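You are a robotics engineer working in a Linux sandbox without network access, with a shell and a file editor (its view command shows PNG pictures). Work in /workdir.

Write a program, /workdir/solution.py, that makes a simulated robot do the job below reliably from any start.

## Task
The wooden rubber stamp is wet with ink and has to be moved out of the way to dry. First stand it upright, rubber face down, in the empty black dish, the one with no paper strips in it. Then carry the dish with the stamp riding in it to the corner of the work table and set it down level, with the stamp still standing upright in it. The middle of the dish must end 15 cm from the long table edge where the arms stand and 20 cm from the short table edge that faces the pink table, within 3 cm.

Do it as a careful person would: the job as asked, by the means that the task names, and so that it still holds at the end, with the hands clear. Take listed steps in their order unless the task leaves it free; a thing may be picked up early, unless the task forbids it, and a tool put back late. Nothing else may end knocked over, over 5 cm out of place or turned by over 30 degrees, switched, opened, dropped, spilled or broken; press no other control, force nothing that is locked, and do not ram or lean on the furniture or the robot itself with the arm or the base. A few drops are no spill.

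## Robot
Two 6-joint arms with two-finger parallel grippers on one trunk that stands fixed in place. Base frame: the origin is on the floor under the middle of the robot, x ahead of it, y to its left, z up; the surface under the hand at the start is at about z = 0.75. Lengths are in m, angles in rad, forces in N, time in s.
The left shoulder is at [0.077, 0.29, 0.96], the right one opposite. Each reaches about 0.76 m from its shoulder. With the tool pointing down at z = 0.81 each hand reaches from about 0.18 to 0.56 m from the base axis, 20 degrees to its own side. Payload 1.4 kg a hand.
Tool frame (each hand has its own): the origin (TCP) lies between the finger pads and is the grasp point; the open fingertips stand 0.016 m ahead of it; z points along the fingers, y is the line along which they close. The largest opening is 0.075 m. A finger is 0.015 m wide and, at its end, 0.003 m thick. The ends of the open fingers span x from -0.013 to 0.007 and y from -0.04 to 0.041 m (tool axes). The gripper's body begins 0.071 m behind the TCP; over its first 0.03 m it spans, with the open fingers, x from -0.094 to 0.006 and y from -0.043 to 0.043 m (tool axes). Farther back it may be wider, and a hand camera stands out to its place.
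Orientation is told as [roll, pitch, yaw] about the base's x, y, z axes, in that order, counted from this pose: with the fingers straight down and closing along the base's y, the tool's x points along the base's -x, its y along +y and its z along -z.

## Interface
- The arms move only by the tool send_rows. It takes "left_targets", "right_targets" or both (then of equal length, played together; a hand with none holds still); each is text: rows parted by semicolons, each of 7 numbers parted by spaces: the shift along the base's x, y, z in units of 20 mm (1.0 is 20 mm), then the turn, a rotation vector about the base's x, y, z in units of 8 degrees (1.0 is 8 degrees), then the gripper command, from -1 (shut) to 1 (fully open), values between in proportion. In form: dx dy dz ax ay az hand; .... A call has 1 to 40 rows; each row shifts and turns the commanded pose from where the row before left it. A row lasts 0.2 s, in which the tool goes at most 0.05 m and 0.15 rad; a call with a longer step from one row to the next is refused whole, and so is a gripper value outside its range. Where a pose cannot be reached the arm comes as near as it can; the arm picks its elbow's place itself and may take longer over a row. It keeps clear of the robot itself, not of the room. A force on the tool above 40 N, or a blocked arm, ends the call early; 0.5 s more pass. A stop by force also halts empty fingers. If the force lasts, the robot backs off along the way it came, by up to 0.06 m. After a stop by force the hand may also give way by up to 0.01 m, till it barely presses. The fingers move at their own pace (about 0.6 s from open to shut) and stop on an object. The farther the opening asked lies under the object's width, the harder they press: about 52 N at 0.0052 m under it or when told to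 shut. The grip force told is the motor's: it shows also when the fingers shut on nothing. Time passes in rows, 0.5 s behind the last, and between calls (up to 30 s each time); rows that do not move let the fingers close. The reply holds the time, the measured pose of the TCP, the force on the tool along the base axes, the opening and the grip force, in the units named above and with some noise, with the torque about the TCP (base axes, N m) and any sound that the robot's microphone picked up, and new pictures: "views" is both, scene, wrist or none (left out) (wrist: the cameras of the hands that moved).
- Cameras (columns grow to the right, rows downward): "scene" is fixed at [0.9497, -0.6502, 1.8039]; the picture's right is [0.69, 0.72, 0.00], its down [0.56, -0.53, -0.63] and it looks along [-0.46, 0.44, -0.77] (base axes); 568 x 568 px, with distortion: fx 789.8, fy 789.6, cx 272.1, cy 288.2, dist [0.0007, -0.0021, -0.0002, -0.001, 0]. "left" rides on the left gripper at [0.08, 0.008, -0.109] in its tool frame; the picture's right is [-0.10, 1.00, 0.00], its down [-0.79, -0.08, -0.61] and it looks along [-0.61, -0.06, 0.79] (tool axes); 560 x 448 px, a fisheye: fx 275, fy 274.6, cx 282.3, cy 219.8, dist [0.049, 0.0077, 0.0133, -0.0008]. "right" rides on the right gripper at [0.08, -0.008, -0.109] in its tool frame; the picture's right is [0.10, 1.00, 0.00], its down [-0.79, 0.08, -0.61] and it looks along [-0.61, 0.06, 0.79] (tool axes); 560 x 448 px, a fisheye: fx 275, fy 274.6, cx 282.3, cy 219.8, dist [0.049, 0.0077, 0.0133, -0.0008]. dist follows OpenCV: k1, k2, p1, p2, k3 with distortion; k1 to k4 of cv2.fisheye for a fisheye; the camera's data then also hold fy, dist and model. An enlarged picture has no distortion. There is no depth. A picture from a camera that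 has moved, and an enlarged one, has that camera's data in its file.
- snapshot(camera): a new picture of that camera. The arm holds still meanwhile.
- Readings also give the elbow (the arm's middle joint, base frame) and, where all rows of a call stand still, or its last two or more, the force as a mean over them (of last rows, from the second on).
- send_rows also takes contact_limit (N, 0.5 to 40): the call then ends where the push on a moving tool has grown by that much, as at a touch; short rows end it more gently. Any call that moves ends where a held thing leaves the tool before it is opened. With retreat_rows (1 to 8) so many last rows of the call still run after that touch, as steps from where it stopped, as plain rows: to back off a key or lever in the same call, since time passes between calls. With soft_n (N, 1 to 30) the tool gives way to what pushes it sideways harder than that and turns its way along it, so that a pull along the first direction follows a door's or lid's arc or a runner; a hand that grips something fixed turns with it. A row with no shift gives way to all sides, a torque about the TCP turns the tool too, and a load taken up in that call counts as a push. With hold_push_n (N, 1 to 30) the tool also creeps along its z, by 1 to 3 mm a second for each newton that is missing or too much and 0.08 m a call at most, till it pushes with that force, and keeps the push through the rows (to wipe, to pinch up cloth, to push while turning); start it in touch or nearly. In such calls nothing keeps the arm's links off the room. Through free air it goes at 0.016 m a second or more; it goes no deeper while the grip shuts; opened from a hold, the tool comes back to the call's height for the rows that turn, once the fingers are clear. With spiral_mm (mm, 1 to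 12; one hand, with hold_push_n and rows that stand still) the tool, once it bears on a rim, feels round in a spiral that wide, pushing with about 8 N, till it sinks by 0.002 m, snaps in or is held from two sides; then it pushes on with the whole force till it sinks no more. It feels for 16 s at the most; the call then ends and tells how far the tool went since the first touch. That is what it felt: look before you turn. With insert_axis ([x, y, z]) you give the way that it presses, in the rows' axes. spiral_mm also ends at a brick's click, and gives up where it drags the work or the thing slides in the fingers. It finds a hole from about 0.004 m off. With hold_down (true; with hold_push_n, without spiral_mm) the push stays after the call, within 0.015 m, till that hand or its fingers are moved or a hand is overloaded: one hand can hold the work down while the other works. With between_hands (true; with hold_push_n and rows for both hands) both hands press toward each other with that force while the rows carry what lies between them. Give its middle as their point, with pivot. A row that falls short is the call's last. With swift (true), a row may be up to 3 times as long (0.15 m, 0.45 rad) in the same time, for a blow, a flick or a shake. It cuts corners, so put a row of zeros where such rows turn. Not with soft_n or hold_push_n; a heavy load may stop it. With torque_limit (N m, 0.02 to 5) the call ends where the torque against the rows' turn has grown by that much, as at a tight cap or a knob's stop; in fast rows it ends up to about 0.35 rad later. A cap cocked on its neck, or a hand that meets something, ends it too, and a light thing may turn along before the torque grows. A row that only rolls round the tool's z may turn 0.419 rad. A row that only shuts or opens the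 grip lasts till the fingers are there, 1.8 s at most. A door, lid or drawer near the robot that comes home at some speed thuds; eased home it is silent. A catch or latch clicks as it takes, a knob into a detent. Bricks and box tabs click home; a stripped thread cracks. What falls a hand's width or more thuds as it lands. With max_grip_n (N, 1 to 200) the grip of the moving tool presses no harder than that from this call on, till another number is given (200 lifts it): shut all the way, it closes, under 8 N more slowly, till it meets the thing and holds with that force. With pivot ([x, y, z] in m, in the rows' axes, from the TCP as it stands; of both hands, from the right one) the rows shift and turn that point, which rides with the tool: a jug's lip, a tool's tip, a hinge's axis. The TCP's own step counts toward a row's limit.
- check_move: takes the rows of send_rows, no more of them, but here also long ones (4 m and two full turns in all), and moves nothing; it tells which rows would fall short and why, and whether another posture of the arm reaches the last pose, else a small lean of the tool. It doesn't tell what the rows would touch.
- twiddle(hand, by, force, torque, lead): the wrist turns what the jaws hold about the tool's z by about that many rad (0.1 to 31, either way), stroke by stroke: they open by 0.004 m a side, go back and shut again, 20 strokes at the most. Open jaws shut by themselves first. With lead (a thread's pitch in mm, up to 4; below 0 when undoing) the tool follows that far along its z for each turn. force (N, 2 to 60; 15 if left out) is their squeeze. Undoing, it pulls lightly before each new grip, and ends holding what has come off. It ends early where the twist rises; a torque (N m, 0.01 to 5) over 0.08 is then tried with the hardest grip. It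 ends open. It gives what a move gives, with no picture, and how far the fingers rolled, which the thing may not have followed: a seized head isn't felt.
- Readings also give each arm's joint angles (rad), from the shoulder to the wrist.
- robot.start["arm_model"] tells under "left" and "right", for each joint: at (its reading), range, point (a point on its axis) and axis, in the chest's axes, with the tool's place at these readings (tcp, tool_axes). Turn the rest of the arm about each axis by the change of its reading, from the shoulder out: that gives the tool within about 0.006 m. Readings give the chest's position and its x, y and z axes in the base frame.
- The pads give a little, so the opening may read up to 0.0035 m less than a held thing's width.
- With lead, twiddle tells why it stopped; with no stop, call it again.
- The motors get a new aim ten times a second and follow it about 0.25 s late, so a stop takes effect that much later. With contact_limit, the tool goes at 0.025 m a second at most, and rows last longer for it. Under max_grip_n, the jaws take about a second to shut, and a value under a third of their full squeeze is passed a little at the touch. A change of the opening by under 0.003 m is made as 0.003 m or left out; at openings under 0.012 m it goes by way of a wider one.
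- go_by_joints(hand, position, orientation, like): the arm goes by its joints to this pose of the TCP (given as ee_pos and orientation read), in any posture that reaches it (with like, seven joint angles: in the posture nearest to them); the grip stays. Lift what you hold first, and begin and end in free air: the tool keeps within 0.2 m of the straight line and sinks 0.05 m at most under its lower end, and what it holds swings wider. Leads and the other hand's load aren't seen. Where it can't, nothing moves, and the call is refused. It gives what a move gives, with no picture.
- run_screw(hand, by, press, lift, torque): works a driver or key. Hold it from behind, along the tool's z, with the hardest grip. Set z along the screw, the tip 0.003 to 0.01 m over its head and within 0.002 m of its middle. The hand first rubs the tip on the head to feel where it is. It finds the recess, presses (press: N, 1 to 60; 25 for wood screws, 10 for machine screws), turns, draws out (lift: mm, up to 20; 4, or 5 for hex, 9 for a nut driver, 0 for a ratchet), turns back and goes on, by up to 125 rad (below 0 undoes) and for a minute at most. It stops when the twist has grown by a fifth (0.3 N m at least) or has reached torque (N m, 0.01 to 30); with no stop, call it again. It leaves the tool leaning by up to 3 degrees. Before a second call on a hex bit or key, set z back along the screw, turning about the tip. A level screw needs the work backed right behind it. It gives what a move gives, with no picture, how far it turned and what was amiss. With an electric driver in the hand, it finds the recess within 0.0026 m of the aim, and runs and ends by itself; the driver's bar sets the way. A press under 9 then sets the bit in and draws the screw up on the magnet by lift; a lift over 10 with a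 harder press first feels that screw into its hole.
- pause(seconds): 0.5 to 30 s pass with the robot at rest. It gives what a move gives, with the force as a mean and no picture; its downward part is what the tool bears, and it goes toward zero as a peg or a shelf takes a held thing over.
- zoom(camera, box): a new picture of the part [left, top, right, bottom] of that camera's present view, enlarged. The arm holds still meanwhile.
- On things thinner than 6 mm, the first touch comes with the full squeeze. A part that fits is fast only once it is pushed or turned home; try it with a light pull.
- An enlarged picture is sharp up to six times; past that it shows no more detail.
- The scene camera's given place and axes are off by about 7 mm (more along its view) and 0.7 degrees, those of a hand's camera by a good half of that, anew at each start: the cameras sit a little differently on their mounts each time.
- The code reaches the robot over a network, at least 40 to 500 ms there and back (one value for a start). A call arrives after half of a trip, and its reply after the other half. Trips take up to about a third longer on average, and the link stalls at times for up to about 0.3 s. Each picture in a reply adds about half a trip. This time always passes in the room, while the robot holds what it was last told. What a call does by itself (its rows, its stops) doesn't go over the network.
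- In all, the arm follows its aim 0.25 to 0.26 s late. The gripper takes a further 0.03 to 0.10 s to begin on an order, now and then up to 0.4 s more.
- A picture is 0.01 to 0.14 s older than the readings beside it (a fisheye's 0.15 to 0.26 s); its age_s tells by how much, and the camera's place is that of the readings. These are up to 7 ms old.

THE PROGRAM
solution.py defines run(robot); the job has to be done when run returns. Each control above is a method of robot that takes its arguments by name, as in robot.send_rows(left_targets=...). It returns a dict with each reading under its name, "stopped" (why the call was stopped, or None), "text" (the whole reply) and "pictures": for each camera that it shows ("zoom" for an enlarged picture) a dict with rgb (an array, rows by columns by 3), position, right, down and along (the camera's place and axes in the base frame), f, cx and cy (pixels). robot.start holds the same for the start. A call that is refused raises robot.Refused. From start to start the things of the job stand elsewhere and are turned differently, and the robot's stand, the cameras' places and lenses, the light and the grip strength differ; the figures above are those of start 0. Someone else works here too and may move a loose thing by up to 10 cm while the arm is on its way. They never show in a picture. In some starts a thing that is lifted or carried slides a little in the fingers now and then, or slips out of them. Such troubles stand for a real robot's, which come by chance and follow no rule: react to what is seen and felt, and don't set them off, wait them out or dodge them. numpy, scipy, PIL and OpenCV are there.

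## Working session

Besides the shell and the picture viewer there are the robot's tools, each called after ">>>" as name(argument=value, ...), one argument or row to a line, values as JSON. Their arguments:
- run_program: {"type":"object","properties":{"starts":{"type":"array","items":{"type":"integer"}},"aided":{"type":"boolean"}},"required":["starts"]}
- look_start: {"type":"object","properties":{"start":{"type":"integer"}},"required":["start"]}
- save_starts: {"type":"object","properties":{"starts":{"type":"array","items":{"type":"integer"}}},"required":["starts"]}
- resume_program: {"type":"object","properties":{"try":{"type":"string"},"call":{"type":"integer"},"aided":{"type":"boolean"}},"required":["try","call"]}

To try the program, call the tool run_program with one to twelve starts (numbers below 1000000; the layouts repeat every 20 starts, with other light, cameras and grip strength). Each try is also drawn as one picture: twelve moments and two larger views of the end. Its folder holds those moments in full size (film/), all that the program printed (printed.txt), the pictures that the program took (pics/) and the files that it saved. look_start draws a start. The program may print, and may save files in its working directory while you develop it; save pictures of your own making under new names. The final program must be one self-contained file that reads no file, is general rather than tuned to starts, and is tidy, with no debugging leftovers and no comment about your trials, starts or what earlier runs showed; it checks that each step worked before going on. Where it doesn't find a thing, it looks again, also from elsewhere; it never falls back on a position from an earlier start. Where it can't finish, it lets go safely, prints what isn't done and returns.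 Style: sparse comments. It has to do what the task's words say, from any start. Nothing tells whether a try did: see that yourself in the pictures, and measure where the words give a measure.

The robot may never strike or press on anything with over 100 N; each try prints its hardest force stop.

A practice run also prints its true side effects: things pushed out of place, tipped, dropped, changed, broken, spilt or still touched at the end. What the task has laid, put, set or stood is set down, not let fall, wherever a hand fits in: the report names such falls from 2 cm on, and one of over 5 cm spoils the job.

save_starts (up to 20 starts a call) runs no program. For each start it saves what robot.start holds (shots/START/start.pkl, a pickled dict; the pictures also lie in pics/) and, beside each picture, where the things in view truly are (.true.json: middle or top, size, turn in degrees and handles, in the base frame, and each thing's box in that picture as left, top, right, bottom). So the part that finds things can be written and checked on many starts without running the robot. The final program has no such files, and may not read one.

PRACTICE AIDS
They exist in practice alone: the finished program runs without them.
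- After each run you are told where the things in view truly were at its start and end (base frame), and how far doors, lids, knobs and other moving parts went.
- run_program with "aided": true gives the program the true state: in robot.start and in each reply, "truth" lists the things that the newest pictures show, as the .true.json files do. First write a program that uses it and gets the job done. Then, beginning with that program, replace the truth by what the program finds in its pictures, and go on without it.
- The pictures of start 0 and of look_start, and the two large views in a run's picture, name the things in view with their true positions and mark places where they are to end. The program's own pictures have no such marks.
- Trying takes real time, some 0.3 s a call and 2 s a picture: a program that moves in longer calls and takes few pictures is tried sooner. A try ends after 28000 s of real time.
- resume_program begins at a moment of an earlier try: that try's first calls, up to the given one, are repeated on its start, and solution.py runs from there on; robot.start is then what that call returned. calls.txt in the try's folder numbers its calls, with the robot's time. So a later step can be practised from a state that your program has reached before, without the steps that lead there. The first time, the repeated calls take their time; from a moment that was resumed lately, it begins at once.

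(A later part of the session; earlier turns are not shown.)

```bash
mkdir -p /workdir/dev; cd /workdir; cat > solution.py <<'EOF'
import pickle
import numpy as np


def proj(p, X):
    d = np.array(X) - p['position']
    z = d @ p['along']
    return p['cx'] + p['f'] * (d @ p['right']) / z, p['cy'] + p['f'] * (d @ p['down']) / z


def run(robot):
    s = robot.start
    print(s['truth'])
    sc = s['pictures']['scene']
    T = {t['name']: t for t in s['truth']} if isinstance(s['truth'], list) else None
    out = []
    for X, h in ((T['rubber stamp']['centre'], 48), (T['empty dish']['centre'], 56), (np.array(s['right_ee_pos']) + [0.02, 0, 0.06], 110)):
        u, v = proj(sc, X)
        r = robot.zoom(camera='scene', box=[int(max(0, u - h)), int(max(0, v - h)), int(min(567, u + h)), int(min(567, v + h))])
        print(r['text'], {k: v for k, v in r['pictures']['zoom'].items() if k != 'rgb'}, r['pictures']['zoom']['rgb'].shape)
        out.append(r)
    r = robot.zoom(camera='right', box=[180, 130, 400, 300])
    print(r['text'], {k: v for k, v in r['pictures']['zoom'].items() if k != 'rgb'}, r['pictures']['zoom']['rgb'].shape)
    out.append(r)
    r = robot.check_move(right_targets='10 10 -8 0 -3 0 1')
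    print(r)
    r = robot.send_rows(right_targets='0 0 0.5 0 0 0 0;0 0 0.5 0 0 0 0', views='wrist')
    print({k: v for k, v in r.items() if k != 'pictures'})
    pickle.dump(out, open('z.pkl', 'wb'))
EOF
```

```text
(no output)
```

>>> run_program(
  starts=[11],
  aided=true,
)

```text
start 11: the program ran to its end; ended at 2 s after 6 calls; force stops 0; side effects: none; picture: runs/002_start11/film.png
truly, at the start (base frame, m): rubber stamp middle [0.432, 0.248, 0.789], turned -90.0 degrees; empty dish middle [0.513, 0.143, 0.765], turned 85.0 degrees; work table corner by the pink table top [0.48, -0.15, 0.75], turned -90.0 degrees
truly, at the end (base frame, m): rubber stamp middle [0.432, 0.248, 0.789], turned -90.0 degrees; empty dish middle [0.513, 0.143, 0.765], turned 85.0 degrees; work table corner by the pink table top [0.48, -0.15, 0.75], turned -90.0 degrees
tamp', 'centre': [0.432, 0.248, 0.789], 'size': [0.062, 0.03, 0.078], 'yaw': -90.0, 'tilt': 0, 'foot_top_z': [0.75, 0.828]}, {'name': 'empty dish', 'centre': [0.513, 0.143, 0.765], 'size': [0.103, 0.103, 0.03], 'yaw': 85.0, 'tilt': 0, 'foot_top_z': [0.75, 0.78]}, {'name': 'work table corner by the pink table', 'top': [0.48, -0.15, 0.75], 'size': [0.36, 0.22], 'yaw': -90.0}], 'pictures': {}}
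{'stopped': None, 'text': "time_s: 2.3\nleft_ee_pos: [0.2273, 0.4988, 1.0084]\nleft_orientation: [0.015, 0.003, 0.002]\nleft_contact_force: [0.0, -0.1, -0.4]\nleft_ft_torque: [0.03, -0.02, 0.0]\nleft_gripper_width: 0.075\nleft_grasp_force: 0.1\nleft_joint angles: [-0.747, 0.068, 0.0, 1.644, 1.424, 1.585, -0.745]\nleft_elbow: [0.088, 0.3259, 1.223]\nright_ee_pos: [0.2683, -0.0403, 0.9606]\nright_orientation: [0.002, 0.009, 0.002]\nright_contact_force: [-2.1, -1.5, -1.9]\nright_ft_torque: [0.04, -0.02, 0.02]\nright_gripper_width: 0.0381\nright_grasp_force: 0.0\nright_joint angles: [0.796, 0.353, 0.0, 1.487, 1.307, 1.564, 0.794]\nright_elbow: [0.1379, -0.221, 1.2079]\nright joints allow a turn about the tool's z of: [1.222, -2.967]\nchest position: [0.0, -0.0001, 0.96]\nchest axes: [[1.0, 0.0, 0.0], [0.0, 1.0, 0.0], [0.0, 0.0, 1.0]]", 'time_s': 2.3, 'left_ee_pos': [0.2273, 0.4988, 1.0084], 'left_orientation': [0.015, 0.003, 0.002], 'left_contact_force': [0.0, -0.1, -0.4], 'left_ft_torque': [0.03, -0.02, 0.0], 'left_gripper_width': 0.075, 'left_grasp_force': 0.1, 'left_joint angles': [-0.747, 0.068, 0.0, 1.644, 1.424, 1.585, -0.745], 'left_elbow': [0.088, 0.3259, 1.223], 'right_ee_pos': [0.2683, -0.0403, 0.9606], 'right_orientation': [0.002, 0.009, 0.002], 'right_contact_force': [-2.1, -1.5, -1.9], 'right_ft_torque': [0.04, -0.02, 0.02], 'right_gripper_width': 0.0381, 'right_grasp_force': 0.0, 'right_joint angles': [0.796, 0.353, 0.0, 1.487, 1.307, 1.564, 0.794], 'right_elbow': [0.1379, -0.221, 1.2079], "right joints allow a turn about the tool's z of": [1.222, -2.967], 'chest position': [0.0, -0.0001, 0.96], 'chest axes': [[1.0, 0.0, 0.0], [0.0, 1.0, 0.0], [0.0, 0.0, 1.0]], 'truth': [{'name': 'rubber stamp', 'centre': [0.432, 0.248, 0.789], 'size': [0.062, 0.03, 0.078], 'yaw':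 -90.0, 'tilt': 0, 'foot_top_z': [0.75, 0.828]}, {'name': 'empty dish', 'centre': [0.513, 0.143, 0.765], 'size': [0.103, 0.103, 0.03], 'yaw': 85.0, 'tilt': 0, 'foot_top_z': [0.75, 0.78]}, {'name': 'work table corner by the pink table', 'top': [0.48, -0.15, 0.75], 'size': [0.36, 0.22], 'yaw': -90.0}]}
```

```bash
cd /workdir; ls -R runs/002_start11 | head -50; cat runs/002_start11/calls.txt; grep -v "^\[{'name" runs/002_start11/printed.txt | cut -c1-700 | grep -v "^left_\|^right_\|^chest" | head -30
```

```text
runs/002_start11:
calls.txt
film
film.png
pics
printed.txt
solution.py
z.pkl

runs/002_start11/film:
00_0s.png
01_0s.png
02_0s.png
03_0s.png
04_0s.png
05_0s.png
06_2s.png
07_2s.png
08_2s.png
09_2s.png
10_2s.png
11_2s.png

runs/002_start11/pics:
000_left.json
000_left.png
000_right.json
000_right.png
000_scene.json
000_scene.png
001_zoom.json
001_zoom.png
002_zoom.json
002_zoom.png
003_zoom.json
003_zoom.png
004_zoom.json
004_zoom.png
006_right.json
006_right.png
1 0.1 s zoom
2 0.4 s zoom
3 0.7 s zoom
4 1.0 s zoom
5 1.2 s check_move
6 2.3 s send_rows
5.91 times; it has an f, cx and cy of its own {'position': array([1.1681, 0.3358, 1.3611]), 'right': array([-0.3007,  0.9537,  0.    ]), 'down': array([ 0.4858,  0.1532, -0.8605]), 'along': array([-0.8207, -0.2588, -0.5094]), 'f': 2844.7, 'cx': -141.2, 'cy': -87.4, 'age_s': 0.119} (568, 568, 3)
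5.07 times; it has an f, cx and cy of its own {'position': array([1.1681, 0.3358, 1.3611]), 'right': array([-0.3007,  0.9537,  0.    ]), 'down': array([ 0.4858,  0.1532, -0.8605]), 'along': array([-0.8207, -0.2588, -0.5094]), 'f': 2441.7, 'cx': 248.6, 'cy': -166.6, 'age_s': 0.121} (568, 568, 3)
2.58 times; it has an f, cx and cy of its own {'position': array([1.1681, 0.3358, 1.3611]), 'right': array([-0.3007,  0.9537,  0.    ]), 'down': array([ 0.4858,  0.1532, -0.8605]), 'along': array([-0.8207, -0.2588, -0.5094]), 'f': 1242.7, 'cx': 400.0, 'cy': 506.4, 'age_s': 0.114} (568, 568, 3)
2.35 times; it has an f, cx and cy of its own {'position': array([ 0.1887, -0.0484,  1.055 ]), 'right': array([-0.1009,  0.9949,  0.0096]), 'down': array([0.7869, 0.0739, 0.6127]), 'along': array([ 0.6088,  0.0695, -0.7903]), 'f': 646.5, 'cx': 258.3, 'cy': 292.8, 'age_s': 0.198} (560, 560, 3)
{'stopped': None, 'text': "right hand would fall short: row 1 (row 1: the arm can't take that pose from this posture; short by 0.08 m and 0.087 rad; no clear posture reaches the last pose from here; it does with the tool turned by [0.471, 0.0, 0.209] rad about the base axes)", 'right hand would fall short': "row 1 (row 1: the arm can't take that pose from this posture; short by 0.08 m and 0.087 rad; no clear posture reaches the last pose from here; it does with the tool turned by [0.471, 0.0, 0.209] rad about the base axes)", 'truth': [{'name': 'rubber stamp', 'centre': [0.432, 0.248, 0.789], 'size': [0.062, 0.03, 0.078], 'yaw': -90.0, 'tilt': 0, 'foot_top_z': [0.75, 0.828]}, {'name': 'empty
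{'stopped': None, 'text': "time_s: 2.3\nleft_ee_pos: [0.2273, 0.4988, 1.0084]\nleft_orientation: [0.015, 0.003, 0.002]\nleft_contact_force: [0.0, -0.1, -0.4]\nleft_ft_torque: [0.03, -0.02, 0.0]\nleft_gripper_width: 0.075\nleft_grasp_force: 0.1\nleft_joint angles: [-0.747, 0.068, 0.0, 1.644, 1.424, 1.585, -0.745]\nleft_elbow: [0.088, 0.3259, 1.223]\nright_ee_pos: [0.2683, -0.0403, 0.9606]\nright_orientation: [0.002, 0.009, 0.002]\nright_contact_force: [-2.1, -1.5, -1.9]\nright_ft_torque: [0.04, -0.02, 0.02]\nright_gripper_width: 0.0381\nright_grasp_force: 0.0\nright_joint angles: [0.796, 0.353, 0.0, 1.487, 1.307, 1.564, 0.794]\nright_elbow: [0.1379, -0.221, 1.2079]\nright joints allow a turn 
```

```bash
cd /workdir; python3 -c "
import cv2, numpy as np
ims=[cv2.resize(cv2.imread(f'runs/002_start11/pics/00{i}_zoom.png'),(568,568)) for i in range(1,5)]
g=lambda im:(255*(im/255.)**0.6).astype('uint8')
ims=[ims[0],g(ims[1]),g(ims[2]),g(ims[3])]
cv2.imwrite('pics/a.png',np.vstack([np.hstack(ims[:2]),np.hstack(ims[2:])]))
"
```

```text
(no output)
```

View /workdir/pics/a.png

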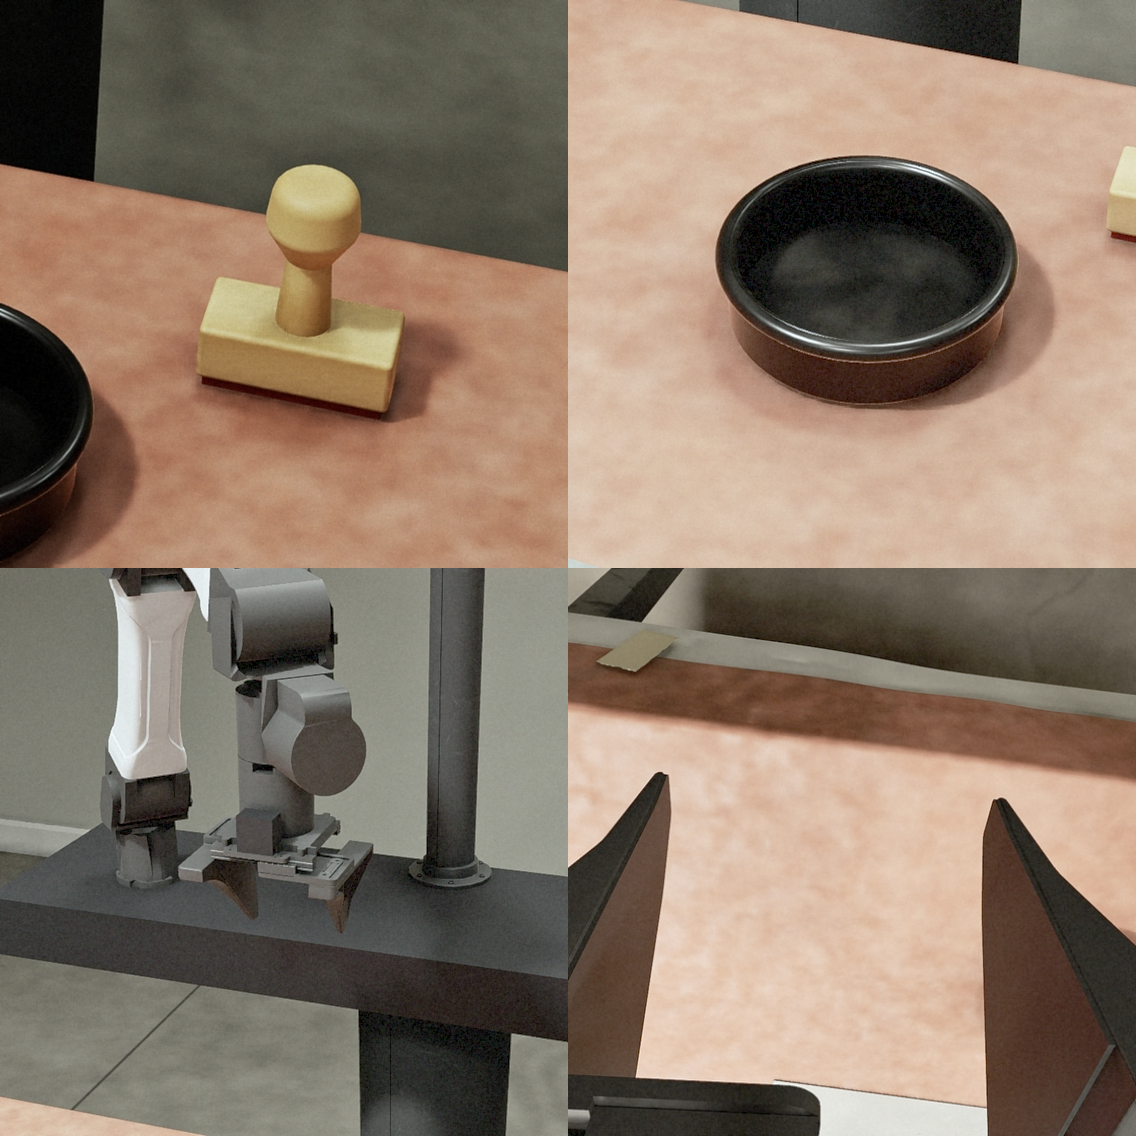

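```bash
cd /workdir; cat > dev/kin.py <<'EOF'
import pickle, numpy as np
from scipy.spatial.transform import Rotation as Rot
d=pickle.load(open('/workdir/shots/0/start.pkl','rb'))
DOWN=np.diag([-1.,1,-1])
class Kin:
    def __init__(s,m,chest):
        k=[i for i,a in enumerate(m['axis']) if np.linalg.norm(a)>0.5]
        s.k=k
        s.at=np.array(m['at'])[k]; s.rng=np.array(m['range'])[k]
        s.pt=np.array(m['point'])[k]+chest; s.ax=np.array(m['axis'])[k]; s.ax/=np.linalg.norm(s.ax,axis=1)[:,None]
        s.tcp=np.array(m['tcp'])+chest; s.R=np.array(m['tool_axes']).T
    def fk(s,q):
        R=np.eye(3); t=np.zeros(3); P=[];A=[]
        for a,p,dq in zip(s.ax,s.pt,q-s.at):
            P.append(R@p+t);A.append(R@a)
            r=Rot.from_rotvec(a*dq).as_matrix()
            t=t+R@(p-r@p); R=R@r
        return R@s.tcp+t,R@s.R,np.array(P),np.array(A)
    def ik(s,p,R,q):
        q=q.copy()
        for i in range(60):
            x,r,P,A=s.fk(q)
            e=np.r_[p-x,0.2*Rot.from_matrix(R@r.T).as_rotvec()]
            if np.linalg.norm(e)<1e-4: break
            J=np.vstack([np.cross(A,x-P).T,0.2*A.T])
            dq=np.linalg.solve(J.T@J+1e-5*np.eye(6),J.T@e)
            q=np.clip(q+dq*min(1,0.4/abs(dq).max()),s.rng[:,0],s.rng[:,1])
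        return q,np.linalg.norm(e)
if __name__=='__main__':
    K=Kin(d['arm_model']['right'],np.array([0,0,0.96]))
    q=np.array([0.796, 0.353, 1.487, 1.307, 1.564, 0.794]); x,R,_,_=K.fk(q); print(x,Rot.from_matrix(R@DOWN).as_euler('xyz'))
    for yaw in (0,30,60,90):
      for th in (0,10,20,30,40,50):
        R=Rot.from_euler('z',yaw,degrees=True).as_matrix()@Rot.from_euler('y',-th,degrees=True).as_matrix()@DOWN
        ok=[]
        for r in np.arange(0.1,0.75,0.01):
            q,e=K.ik(np.array([0.06+r,-0.3,0.775]),R,K.at)
            if e<1e-3: ok.append((round(r,2),q.round(2)))
        print(yaw,th,ok[0],ok[-1],ok[-4])
EOF
python3 dev/kin.py
```

```text
[ 0.26849442 -0.04055228  0.96053768] [0.0009164  0.00854168 0.00203951]
0 0 (np.float64(0.1), array([ 0.  , -0.07,  2.85,  0.36,  1.57,  0.  ])) (np.float64(0.49), array([0.  , 1.48, 0.21, 1.45, 1.57, 0.  ])) (np.float64(0.46), array([0.  , 1.13, 0.92, 1.1 , 1.57, 0.  ]))
0 10 (np.float64(0.1), array([ 0.  , -0.32,  2.99,  0.29,  1.57,  0.  ])) (np.float64(0.53), array([0.  , 1.39, 0.38, 1.2 , 1.57, 0.  ])) (np.float64(0.5), array([0.  , 1.11, 0.94, 0.92, 1.57, 0.  ]))
0 20 (np.float64(0.13), array([ 0.  , -0.38,  3.04,  0.13,  1.57,  0.  ])) (np.float64(0.57), array([0.  , 1.34, 0.49, 0.96, 1.57, 0.  ])) (np.float64(0.54), array([0.  , 1.1 , 0.97, 0.72, 1.57, 0.  ]))
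0 30 (np.float64(0.18), array([ 0.  , -0.22,  3.03, -0.2 ,  1.57,  0.  ])) (np.float64(0.61), array([0.  , 1.33, 0.55, 0.74, 1.57, 0.  ])) (np.float64(0.58), array([0.  , 1.11, 0.99, 0.52, 1.57, 0.  ]))
0 40 (np.float64(0.23), array([ 0.  ,  0.01,  3.02, -0.59,  1.57,  0.  ])) (np.float64(0.65), array([0.  , 1.37, 0.55, 0.53, 1.57, 0.  ])) (np.float64(0.62), array([0.  , 1.15, 0.99, 0.3 , 1.57, 0.  ]))
0 50 (np.float64(0.27), array([ 0.  ,  0.27,  3.02, -1.02,  1.57,  0.  ])) (np.float64(0.69), array([0.  , 1.48, 0.42, 0.37, 1.57, 0.  ])) (np.float64(0.66), array([0.  , 1.22, 0.95, 0.1 , 1.57, 0.  ]))
30 0 (np.float64(0.1), array([ 0.16, -0.09,  2.87,  0.36,  1.57, -0.37])) (np.float64(0.49), array([ 0.04,  1.33,  0.51,  1.3 ,  1.57, -0.48])) (np.float64(0.46), array([ 0.04,  1.1 ,  0.98,  1.07,  1.57, -0.48]))
30 10 (np.float64(0.1), array([ 0.06, -0.32,  2.99,  0.31,  1.49, -0.45])) (np.float64(0.53), array([ 0.01,  1.38,  0.39,  1.22,  1.49, -0.5 ])) (np.float64(0.5), array([ 0.01,  1.11,  0.94,  0.94,  1.49, -0.5 ]))
30 20 (np.float64(0.12), array([-0.07, -0.41,  3.05,  0.22,  1.38, -0.57])) (np.float64(0.56), array([-0.01,  1.28,  0.6 ,  0.95,  1.39, -0.51])) (np.float64(0.53), array([-0.01,  1.07,  1.02,  0.75,  1.39, -0.51]))
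30 30 (np.float64(0.16), array([-0.18, -0.28,  3.04, -0.03,  1.24, -0.64])) (np.float64(0.6), array([-0.04,  1.34,  0.52,  0.83,  1.3 , -0.5 ])) (np.float64(0.57), array([-0.04,  1.11,  0.98,  0.6 ,  1.3 , -0.5 ]))
30 40 (np.float64(0.2), array([-0.26, -0.09,  3.03, -0.34,  1.1 , -0.65])) (np.float64(0.64), array([-0.06,  1.5 ,  0.26,  0.77,  1.21, -0.47])) (np.float64(0.61), array([-0.07,  1.17,  0.92,  0.44,  1.2 , -0.47]))
30 50 (np.float64(0.23), array([-0.33,  0.14,  3.04, -0.71,  0.96, -0.64])) (np.float64(0.67), array([-0.08,  1.48,  0.4 ,  0.49,  1.12, -0.42])) (np.float64(0.64), array([-0.09,  1.21,  0.94,  0.22,  1.11, -0.42]))
60 0 (np.float64(0.1), array([ 0.3 , -0.14,  2.91,  0.37,  1.57, -0.74])) (np.float64(0.51), array([ 0.07,  1.45,  0.27,  1.42,  1.57, -0.98])) (np.float64(0.48), array([ 0.08,  1.12,  0.92,  1.1 ,  1.57, -0.97]))
60 10 (np.float64(0.1), array([ 0.12, -0.33,  2.99,  0.37,  1.43, -0.92])) (np.float64(0.53), array([ 0.02,  1.36,  0.43,  1.26,  1.42, -1.02])) (np.float64(0.5), array([ 0.02,  1.1 ,  0.95,  1.  ,  1.42, -1.02]))
60 20 (np.float64(0.1), array([-0.14, -0.45,  3.05,  0.41,  1.25, -1.17])) (np.float64(0.55), array([-0.02,  1.35,  0.46,  1.16,  1.27, -1.05])) (np.float64(0.52), array([-0.03,  1.1 ,  0.96,  0.91,  1.27, -1.05]))
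60 30 (np.float64(0.1), array([-0.47, -0.41,  3.05,  0.46,  1.05, -1.5 ])) (np.float64(0.57), array([-0.07,  1.37,  0.45,  1.08,  1.1 , -1.06])) (np.float64(0.54), array([-0.08,  1.11,  0.95,  0.83,  1.1 , -1.06]))
60 40 (np.float64(0.1), array([-0.78, -0.16,  3.01,  0.5 ,  0.9 , -1.91])) (np.float64(0.59), array([-0.11,  1.43,  0.38,  1.02,  0.94, -1.05])) (np.float64(0.56), array([-0.12,  1.15,  0.93,  0.74,  0.94, -1.06]))
60 50 (np.float64(0.13), array([-0.82,  0.13,  2.9 ,  0.45,  0.75, -2.01])) (np.float64(0.6), array([-0.15,  1.35,  0.59,  0.79,  0.77, -1.03])) (np.float64(0.57), array([-0.16,  1.15,  1.  ,  0.59,  0.77, -1.04]))
90 0 (np.float64(0.1), array([ 0.42, -0.24,  2.97,  0.41,  1.57, -1.16])) (np.float64(0.53), array([ 0.08,  1.39,  0.4 ,  1.36,  1.57, -1.49])) (np.float64(0.5), array([ 0.09,  1.12,  0.94,  1.09,  1.57, -1.48]))
90 10 (np.float64(0.1), array([ 0.14, -0.34,  3.  ,  0.46,  1.4 , -1.42])) (np.float64(0.53), array([ 0.03,  1.35,  0.46,  1.33,  1.4 , -1.54])) (np.float64(0.5), array([ 0.03,  1.1 ,  0.96,  1.08,  1.4 , -1.54]))
90 20 (np.float64(0.1), array([-0.15, -0.3 ,  2.98,  0.52,  1.23, -1.73])) (np.float64(0.53), array([-0.03,  1.37,  0.41,  1.37,  1.22, -1.6 ])) (np.float64(0.5), array([-0.03,  1.1 ,  0.94,  1.11,  1.22, -1.6 ]))
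90 30 (np.float64(0.1), array([-0.42, -0.13,  2.92,  0.59,  1.1 , -2.05])) (np.float64(0.52), array([-0.09,  1.29,  0.59,  1.31,  1.05, -1.67])) (np.float64(0.49), array([-0.09,  1.08,  1.  ,  1.11,  1.05, -1.68]))
90 40 (np.float64(0.18), array([-0.39,  0.25,  2.58,  0.62,  0.93, -2.06])) (np.float64(0.52), array([-0.14,  1.43,  0.35,  1.48,  0.88, -1.75])) (np.float64(0.49), array([-0.15,  1.15,  0.92,  1.2 ,  0.88, -1.76]))
90 50 (np.float64(0.29), array([-0.33,  0.6 ,  2.07,  0.83,  0.76, -2.06])) (np.float64(0.5), array([-0.2 ,  1.33,  0.62,  1.42,  0.72, -1.87])) (np.float64(0.47), array([-0.21,  1.14,  1.01,  1.24,  0.72, -1.89]))
```

```bash
cd /workdir; cat > solution.py <<'EOF'
import pickle
import numpy as np
from scipy.spatial.transform import Rotation as Rot
DOWN=np.diag([-1.,1,-1])

def proj(p, X):
    d = np.array(X) - p['position']
    z = d @ p['along']
    return p['cx'] + p['f'] * (d @ p['right']) / z, p['cy'] + p['f'] * (d @ p['down']) / z

def run(robot):
    s = robot.start
    sc = s['pictures']['scene']
    st = dict(p=np.array(s['right_ee_pos']), R=Rot.from_euler('xyz', s['right_orientation']).as_matrix())
    out = []
    def go(p, yaw, pitch, g, roll=0):
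        R = Rot.from_euler('ZYX', [yaw, -pitch, roll], degrees=True).as_matrix()
        dp = np.array(p) - st['p']; w = Rot.from_matrix(R @ st['R'].T).as_rotvec()
        n = int(max(1, np.ceil(np.linalg.norm(dp) / 0.02), np.ceil(np.linalg.norm(w) / 0.1)))
        row = ' '.join('%.4f' % v for v in np.r_[dp / n / 0.02, w / n / np.radians(8), g])
        r = robot.send_rows(right_targets=';'.join([row] * n + ['0 0 0 0 0 0 %g' % g] * 2))
        st['p'], st['R'] = np.array(p, float), R
        Rm = Rot.from_euler('xyz', r['right_orientation']).as_matrix()
        print(r['time_s'], 'cmd', p, yaw, pitch, 'err', ((np.array(r['right_ee_pos']) - p) * 1000).round(1), np.degrees(Rot.from_matrix(Rm @ R.T).as_rotvec()).round(1), r['right_contact_force'], r['right_gripper_width'], r['stopped'])
        return r
    def shot(r):
        u, v = proj(sc, np.array(r['right_ee_pos']) + [0, 0, 0.045])
        h = 55
        z = robot.zoom(camera='scene', box=[int(u - h), int(v - h), int(u + h), int(v + h)])
        out.append((r, z))
    P = [0.42, -0.1, 0.86]
    r = go(P, 0, 0, 1)
    r = go(P, 0, 0, 1)
    r = go(P, 0, 0, 1)
    shot(go(P, 30, 0, 1))
    shot(go(P, 30, 0, -1))
    shot(go(P, 120, 0, 1))
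    shot(go(P, 120, 0, -1))
    shot(go(P, -60, 0, -1))
    shot(go(P, 30, 30, -0.4))
    for d in range(1, 6):
        go([0.42 + 0.002 * d, -0.1, 0.86], 30, 30, -0.4)
    for d in range(1, 6):
        go([0.43, -0.1 + 0.002 * d, 0.86], 30, 30, -0.4)
    for d in range(1, 6):
        go([0.43, -0.09, 0.86 - 0.002 * d], 30, 30, -0.4)
    for d in range(1, 8):
        go([0.43, -0.09, 0.85 + 0.002 * d], 30, 30, -0.4)
    pickle.dump(out, open('z.pkl', 'wb'))
EOF
```

```text
(no output)
```

>>> run_program(
  starts=[11],
  aided=true,
)

```text
start 11: the program ran to its end; ended at 58 s after 37 calls; force stops 0; side effects: none; picture: runs/003_start11/film.png
truly, at the start (base frame, m): rubber stamp middle [0.432, 0.248, 0.789], turned -90.0 degrees; empty dish middle [0.513, 0.143, 0.765], turned 85.0 degrees; work table corner by the pink table top [0.48, -0.15, 0.75], turned -90.0 degrees
truly, at the end (base frame, m): rubber stamp middle [0.432, 0.248, 0.789], turned -90.0 degrees; empty dish middle [0.513, 0.143, 0.765], turned 85.0 degrees; work table corner by the pink table top [0.48, -0.15, 0.75], turned -90.0 degrees; metal sheet middle [0.779, 0.112, 0.751], turned -93.0 degrees
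7] 0.0 None
24.5 cmd [0.42, -0.1, 0.86] -60 0 err [-2.   0.4 -4.6] [-0.3  0.8  0.5] [4.2, 2.6, -0.3] 0.0 None
29.2 cmd [0.42, -0.1, 0.86] 30 30 err [-1.  -1.9 -3.3] [-0.6  0.5 -0.7] [3.4, 1.6, -0.7] 0.0221 None
30.9 cmd [0.422, -0.1, 0.86] 30 30 err [-2.1 -2.2 -3. ] [-0.5  0.3 -0.7] [0.4, 1.4, 0.3] 0.0221 None
32.2 cmd [0.424, -0.1, 0.86] 30 30 err [-3.2 -2.3 -2.4] [-0.5  0.2 -0.7] [-1.4, -0.7, -0.6] 0.0221 None
33.4 cmd [0.426, -0.1, 0.86] 30 30 err [-3.2 -1.9 -0.8] [-0.3 -0.1 -0.7] [-1.9, -0.7, 0.1] 0.0221 None
34.7 cmd [0.428, -0.1, 0.86] 30 30 err [-3.4 -1.   0.9] [-0.2 -0.3 -0.6] [-3.2, -1.0, -0.3] 0.0221 None
36.0 cmd [0.43, -0.1, 0.86] 30 30 err [-1.4  0.   2.5] [ 0.  -0.5 -0.2] [-4.5, -0.9, -0.3] 0.0221 None
37.2 cmd [0.43, -0.098, 0.86] 30 30 err [-1.  -0.5  2.4] [-0.1 -0.6 -0.2] [-2.9, -1.6, 0.6] 0.0221 None
38.5 cmd [0.43, -0.096, 0.86] 30 30 err [-0.9 -1.4  2.3] [-0.1 -0.6 -0.1] [-4.1, -2.4, 0.4] 0.0221 None
39.8 cmd [0.43, -0.094, 0.86] 30 30 err [-0.4 -2.6  1.2] [-0.1 -0.5 -0.1] [-3.7, -2.0, 0.3] 0.0221 None
41.1 cmd [0.43, -0.092, 0.86] 30 30 err [-0.8 -2.8  1.3] [-0.  -0.5  0.2] [-3.5, -2.8, 0.3] 0.0221 None
42.3 cmd [0.43, -0.09000000000000001, 0.86] 30 30 err [-0.8 -2.6  1.7] [ 0.1 -0.4  0.2] [-2.7, -2.4, -0.8] 0.0221 None
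43.6 cmd [0.43, -0.09, 0.858] 30 30 err [-1.5 -1.7  3.7] [ 0.1 -0.4  0.2] [-3.0, -2.3, 0.6] 0.0221 None
44.9 cmd [0.43, -0.09, 0.856] 30 30 err [-2.1 -1.8  2.8] [-0.1 -0.   0.2] [-1.7, -2.2, -0.3] 0.0221 None
46.2 cmd [0.43, -0.09, 0.854] 30 30 err [-0.7 -1.   5. ] [ 0.  -0.4  0.2] [-0.9, -1.1, 1.0] 0.0221 None
47.5 cmd [0.43, -0.09, 0.852] 30 30 err [-0.6 -0.3  5.2] [-0.  -0.4  0.2] [-0.9, 0.4, 0.3] 0.0221 None
48.8 cmd [0.43, -0.09, 0.85] 30 30 err [0.3 0.  6.8] [ 0.1 -0.6  0.2] [0.3, -0.5, 2.4] 0.0221 None
50.0 cmd [0.43, -0.09, 0.852] 30 30 err [0.2 0.1 4.7] [ 0.1 -0.6  0.2] [0.0, -0.8, 1.2] 0.0221 None
51.3 cmd [0.43, -0.09, 0.854] 30 30 err [0.1 0.  2.7] [ 0.1 -0.6  0.2] [-1.3, -1.1, 0.1] 0.0221 None
52.6 cmd [0.43, -0.09, 0.856] 30 30 err [-0.6 -0.4  0.9] [-0.  -0.4  0.2] [-1.8, -0.6, -0.3] 0.0221 None
53.9 cmd [0.43, -0.09, 0.858] 30 30 err [-1.5 -1.  -1.5] [-0.1 -0.1  0.3] [-1.4, -1.1, -0.5] 0.0221 None
55.2 cmd [0.43, -0.09, 0.86] 30 30 err [-2.1 -1.  -2.4] [-0.2  0.1  0.3] [-0.9, -1.1, -0.8] 0.0221 None
56.5 cmd [0.43, -0.09, 0.862] 30 30 err [-2.6 -1.1 -4.5] [-0.3  0.3  0.3] [-1.8, -1.2, -1.2] 0.0221 None
57.8 cmd [0.43, -0.09, 0.864] 30 30 err [-2.9 -1.6 -5.2] [-0.4  0.5  0.3] [0.4, -1.3, -2.0] 0.0221 None
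```

```bash
cd /workdir; head -9 runs/003_start11/printed.txt; python3 -c "
import cv2, numpy as np, pickle
o=pickle.load(open('runs/003_start11/z.pkl','rb'))
g=lambda im:(255*(im/255.)**0.6).astype('uint8')
ims=[cv2.resize(g(z['pictures']['zoom']['rgb'][:,:,::-1]),(500,500)) for r,z in o]
cv2.imwrite('pics/a.png',np.vstack([np.hstack(ims[:3]),np.hstack(ims[3:])]))
"
```

```text
3.0 cmd [0.42, -0.1, 0.86] 0 0 err [-1.5  0.7  2.8] [ 0.3 -0.3 -0.3] [-4.8, -1.5, 0.5] 0.075 None
4.3 cmd [0.42, -0.1, 0.86] 0 0 err [-1.5  0.7  2.8] [ 0.3 -0.3 -0.3] [-6.0, -2.6, -0.2] 0.075 None
5.6 cmd [0.42, -0.1, 0.86] 0 0 err [-1.3  0.6  2.8] [ 0.3 -0.4 -0.3] [-3.3, -1.2, 0.2] 0.075 None
7.8 cmd [0.42, -0.1, 0.86] 30 0 err [ 0.  -2.2  3.1] [ 0.3 -0.3 -0.7] [-3.7, -2.1, 0.0] 0.075 None
9.8 cmd [0.42, -0.1, 0.86] 30 0 err [ 0.  -1.7  3.2] [ 0.2 -0.2 -0.6] [-2.6, -1.2, -0.5] 0.0 None
14.8 cmd [0.42, -0.1, 0.86] 120 0 err [-0.3 -0.9 -4.8] [-0.5  0.8 -0.6] [4.1, 1.8, -0.8] 0.0749 None
16.7 cmd [0.42, -0.1, 0.86] 120 0 err [-1.1 -1.1 -4.7] [-0.3  0.5 -0.4] [2.9, 0.6, -1.7] 0.0 None
24.5 cmd [0.42, -0.1, 0.86] -60 0 err [-2.   0.4 -4.6] [-0.3  0.8  0.5] [4.2, 2.6, -0.3] 0.0 None
29.2 cmd [0.42, -0.1, 0.86] 30 30 err [-1.  -1.9 -3.3] [-0.6  0.5 -0.7] [3.4, 1.6, -0.7] 0.0221 None
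```

View /workdir/pics/a.png

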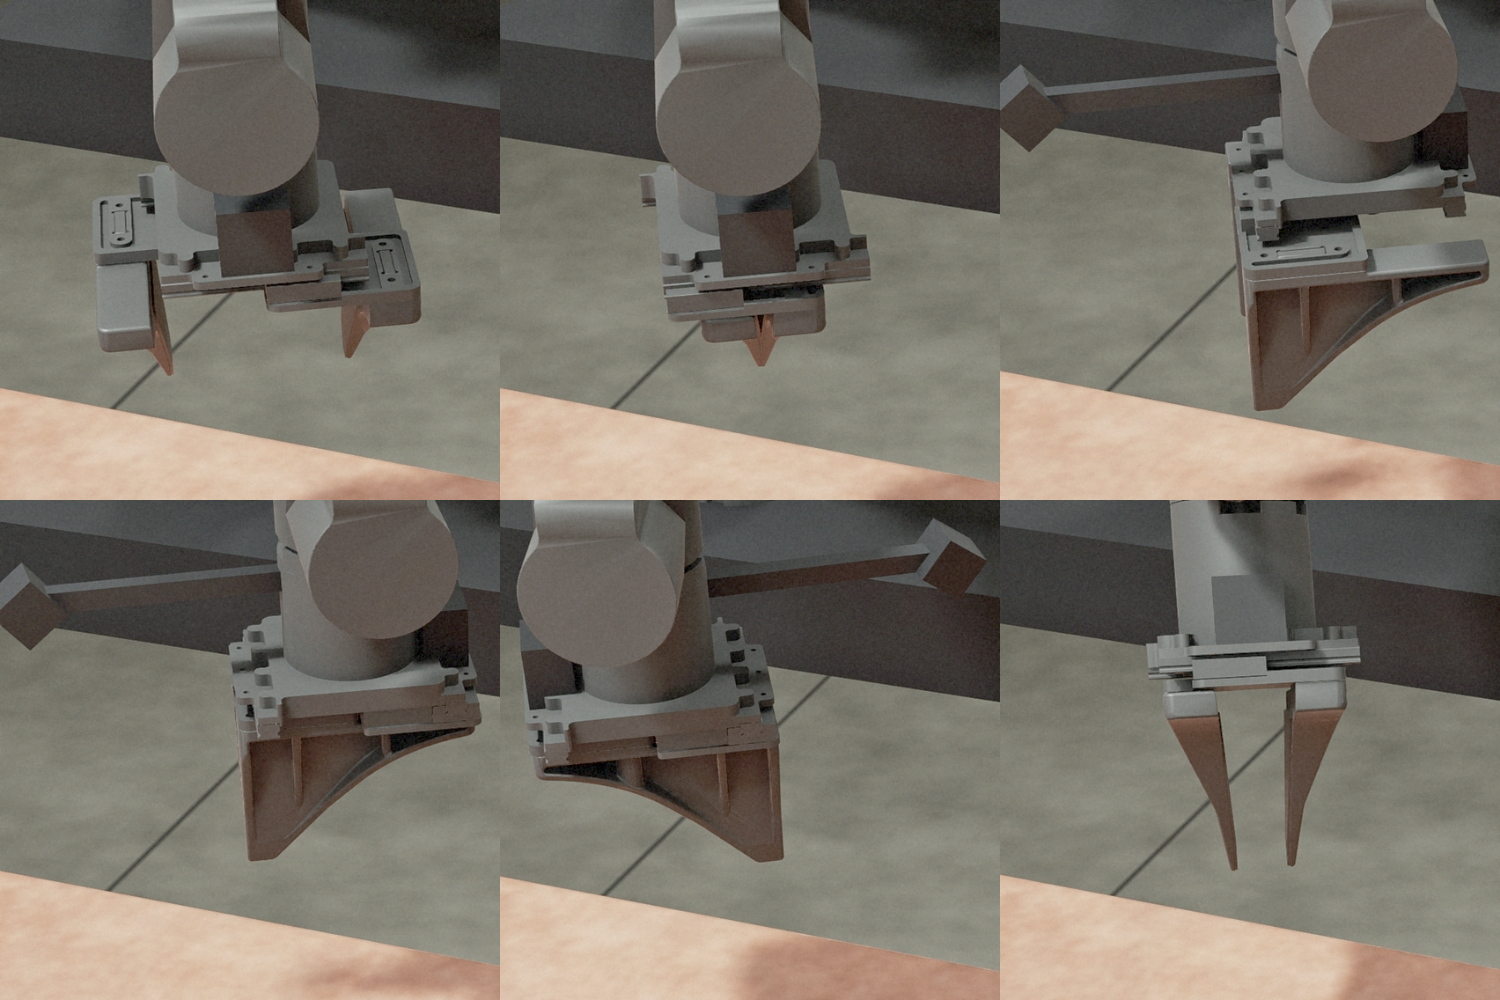

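```bash
cd /workdir; cat > solution.py <<'EOF'
import pickle
import numpy as np
from scipy.spatial.transform import Rotation as Rot

def proj(p, X):
    d = np.array(X) - p['position']
    z = d @ p['along']
    return p['cx'] + p['f'] * (d @ p['right']) / z, p['cy'] + p['f'] * (d @ p['down']) / z

def run(robot):
    s = robot.start
    sc = s['pictures']['scene']
    T = {t['name']: t for t in s['truth']}
    st = {h: dict(p=np.array(s[h + '_ee_pos']), R=Rot.from_euler('xyz', s[h + '_orientation']).as_matrix()) for h in ('left', 'right')}
    out = []
    def go(h, p, yaw, pitch, w, roll=0, step=0.02, **kw):
        g = w / 0.075 * 2 - 1
        p = np.array(p, float)
        R = Rot.from_euler('ZYX', [yaw, -pitch, roll], degrees=True).as_matrix()
        dp = p - st[h]['p']; wv = Rot.from_matrix(R @ st[h]['R'].T).as_rotvec()
        n = int(max(1, np.ceil(np.linalg.norm(dp) / step), np.ceil(np.linalg.norm(wv) / 0.1)))
        row = ' '.join('%.4f' % v for v in np.r_[dp / n / 0.02, wv / n / np.radians(8), g])
        r = robot.send_rows(**{h + '_targets': ';'.join([row] * n + ['0 0 0 0 0 0 %g' % g] * 2)}, **kw)
        st[h]['p'], st[h]['R'] = p, R
        Rm = Rot.from_euler('xyz', r[h + '_orientation']).as_matrix()
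        print(r['time_s'], h, 'cmd', p.round(3), round(yaw), pitch, 'err', ((np.array(r[h + '_ee_pos']) - p) * 1000).round(1), np.degrees(Rot.from_matrix(Rm @ R.T).as_rotvec()).round(1), r[h + '_contact_force'], r[h + '_gripper_width'], r[h + '_grasp_force'], r['stopped'])
        return r
    def shot(h, r, name, zoom=False):
        a = robot.snapshot(camera=h)
        u, v = proj(sc, np.array(r[h + '_ee_pos']) + [0, 0, 0.0])
        k = 48
        z = robot.zoom(camera='scene', box=[int(u - k), int(v - k), int(u + k), int(v + k)])
        w = robot.zoom(camera=h, box=[150, 20, 410, 280]) if zoom else None
        print('   ', name, [(t['name'][:6], t.get('centre'), t.get('yaw'), t.get('tilt')) for t in z['truth'] if 'centre' in t])
        out.append((name, h, r, a, z, w))
        pickle.dump(out, open('z.pkl', 'wb'))
    S = np.array(T['rubber stamp']['centre']); D = np.array(T['empty dish']['centre'])
    az = lambda P, y0: np.degrees(np.arctan2(P[1] - y0, P[0] - 0.06))
    ya = az(S, 0.3)
    yd = az(D, -0.3)
    turn = (yd - T['rubber stamp']['yaw'] + 90) % 180 - 90
    yb = az(D, 0.3)
    ex = ((turn - (yb - ya)) + 90) % 180 - 90
    ya -= ex / 2; yb += ex / 2
    print('yaws', ya, yb, yd)
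    side = np.array([np.sin(np.radians(yd)), -np.cos(np.radians(yd)), 0])
    shot('left', go('left', [S[0], S[1], 0.90], ya, 25, 0.075), 'hover', True)
    shot('left', go('left', [S[0], S[1], 0.855], ya, 25, 0.075), 'pre', True)
    shot('left', go('left', [S[0], S[1], 0.81], ya, 25, 0.075, step=0.01), 'at', True)
    shot('left', go('left', [S[0], S[1], 0.81], ya, 25, 0.0, max_grip_n=25), 'shut')
    shot('left', go('left', [S[0], S[1], 0.865], ya, 25, 0.0, step=0.01), 'lift', True)
    P = D - 0.005 * side
    shot('left', go('left', [P[0], P[1], 0.865], yb, 25, 0.0, step=0.01), 'over')
    for z in (0.83, 0.82, 0.815, 0.81, 0.805):
        r = go('left', [P[0], P[1], z], yb, 25, 0.0, step=0.005)
    shot('left', r, 'down')
    shot('left', go('left', [P[0], P[1], z], yb, 25, 0.06), 'open')
    shot('left', go('left', [P[0], P[1], 0.88], yb, 25, 0.06, step=0.01), 'up', True)
    go('left', [0.3, 0.35, 0.95], 0, 10, 0.06)
    G = D + 0.048 * side
    shot('right', go('right', [G[0], G[1], 0.89], yd, 25, 0.022), 'hover', True)
    shot('right', go('right', [G[0], G[1], 0.81], yd, 25, 0.022, step=0.01), 'pre', True)
    shot('right', go('right', [G[0], G[1], 0.773], yd, 25, 0.022, step=0.005), 'at')
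    shot('right', go('right', [G[0], G[1], 0.773], yd, 25, 0.0, max_grip_n=40), 'shut')
    shot('right', go('right', [G[0], G[1], 0.81], yd, 25, 0.0, step=0.005), 'lift', True)
    c = T['work table corner by the pink table']['top']
    Q = np.array([c[0] + 0.02, c[1], 0])
    yq = az(Q, -0.3)
    G = Q + 0.048 * np.array([np.sin(np.radians(yq)), -np.cos(np.radians(yq)), 0])
    shot('right', go('right', [G[0], G[1], 0.81], yq, 25, 0.0, step=0.01), 'carried')
    for z in (0.79, 0.78, 0.775, 0.77, 0.765):
        r = go('right', [G[0], G[1], z], yq, 25, 0.0, step=0.005)
    shot('right', r, 'down')
    shot('right', go('right', [G[0], G[1], z], yq, 25, 0.02), 'open')
    shot('right', go('right', [G[0], G[1], 0.88], yq, 25, 0.02, step=0.01), 'up')
EOF
```

```text
(no output)
```

>>> run_program(
  starts=[15],
  aided=true,
)

```text
start 15: the program ran to its end; ended at 112 s after 71 calls; force stops 0; side effects: none; picture: runs/004_start15/film.png
truly, at the start (base frame, m): rubber stamp middle [0.407, 0.204, 0.789], turned 166.0 degrees; empty dish middle [0.478, 0.011, 0.765], turned 176.0 degrees; work table corner by the pink table top [0.43, -0.2, 0.75], turned -90.0 degrees
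truly, at the end (base frame, m): rubber stamp middle [0.459, -0.195, 0.794], turned -160.0 degrees; empty dish middle [0.453, -0.199, 0.765], turned 148.0 degrees; work table corner by the pink table top [0.43, -0.2, 0.75], turned -90.0 degrees; metal sheet middle [0.729, 0.062, 0.751], turned -93.0 degrees; scent strip middle [0.874, -0.14, 0.75], turned 8.0 degrees
74, -0.14, 0.75], 8.0, 0)]
77.0 right cmd [ 0.507 -0.028  0.773] 37 25 err [0.  3.7 7.2] [ 0.9 -0.2  0.1] [-1.8, -0.2, 0.9] 0.0061 50.1 None
    shut [('rubber', [0.485, 0.017, 0.794], -138.0, 0), ('empty ', [0.481, 0.012, 0.765], 170.0, 0), ('metal ', [0.729, 0.062, 0.751], -93.0, 0), ('candle', [0.789, 0.149, 0.798], -20.0, 0), ('scent ', [0.88, -0.1, 0.75], 21.0, 0), ('scent ', [0.874, -0.14, 0.75], 8.0, 0)]
81.5 right cmd [ 0.507 -0.028  0.81 ] 37 25 err [-10.3  -5.8 -20.7] [-1.8  2.6 -0.1] [-0.5, -0.4, -4.9] 0.0057 49.9 None
    lift [('rubber', [0.475, 0.008, 0.799], -138.0, 5), ('empty ', [0.47, 0.001, 0.771], 170.0, 5), ('metal ', [0.729, 0.062, 0.751], -93.0, 0), ('candle', [0.789, 0.149, 0.798], -20.0, 0), ('scent ', [0.88, -0.1, 0.75], 21.0, 0), ('scent ', [0.874, -0.14, 0.75], 8.0, 0)]
89.7 right cmd [ 0.462 -0.246  0.81 ] 14 25 err [ -7.2  -1.3 -10.4] [-1.   2.  -0.2] [4.0, 0.8, -3.3] 0.0057 48.8 None
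    carried [('rubber', [0.451, -0.197, 0.812], -160.0, 4), ('empty ', [0.444, -0.202, 0.783], 148.0, 4), ('metal ', [0.729, 0.062, 0.751], -93.0, 0), ('scent ', [0.88, -0.1, 0.75], 21.0, 0)]
93.5 right cmd [ 0.462 -0.246  0.79 ] 14 25 err [-3.6 -1.5 -1.6] [-0.9  0.8 -0.3] [1.5, 0.4, -1.0] 0.0057 49.5 None
95.5 right cmd [ 0.462 -0.246  0.78 ] 14 25 err [-2.2 -0.4  2.9] [-0.6  0.4 -0.2] [-0.8, 0.1, 0.9] 0.0057 49.3 None
97.3 right cmd [ 0.462 -0.246  0.775] 14 25 err [-0.6  0.9  5.8] [ 0.1  0.2 -0. ] [-2.6, 0.2, 3.7] 0.0057 49.2 None
99.2 right cmd [ 0.462 -0.246  0.77 ] 14 25 err [-0.3  1.3  8.7] [0.5 0.2 0.1] [-2.7, -0.8, 4.6] 0.0057 49.3 None
101.0 right cmd [ 0.462 -0.246  0.765] 14 25 err [ 0.9  2.5 11.8] [ 0.9 -0.   0.2] [-4.7, -1.8, 7.2] 0.0061 49.8 None
    down [('rubber', [0.459, -0.195, 0.794], -160.0, 0), ('empty ', [0.453, -0.199, 0.765], 148.0, 0), ('metal ', [0.729, 0.062, 0.751], -93.0, 0), ('scent ', [0.88, -0.1, 0.75], 21.0, 0)]
105.0 right cmd [ 0.462 -0.246  0.765] 14 25 err [ 1.1  2.  12.9] [ 1.1 -0.1  0.2] [-0.2, -0.3, 0.8] 0.0198 0.0 None
    open [('rubber', [0.459, -0.195, 0.794], -160.0, 0), ('empty ', [0.453, -0.199, 0.765], 148.0, 0), ('metal ', [0.729, 0.062, 0.751], -93.0, 0), ('scent ', [0.88, -0.1, 0.75], 21.0, 0)]
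110.3 right cmd [ 0.462 -0.246  0.88 ] 14 25 err [-1.3  0.1 -6.4] [ 0.   0.7 -0.1] [0.5, -0.7, -2.5] 0.0198 0.1 None
    up [('rubber', [0.459, -0.195, 0.794], -160.0, 0), ('empty ', [0.453, -0.199, 0.765], 148.0, 0), ('metal ', [0.729, 0.062, 0.751], -93.0, 0), ('scent ', [0.874, -0.14, 0.75], 8.0, 0)]
```

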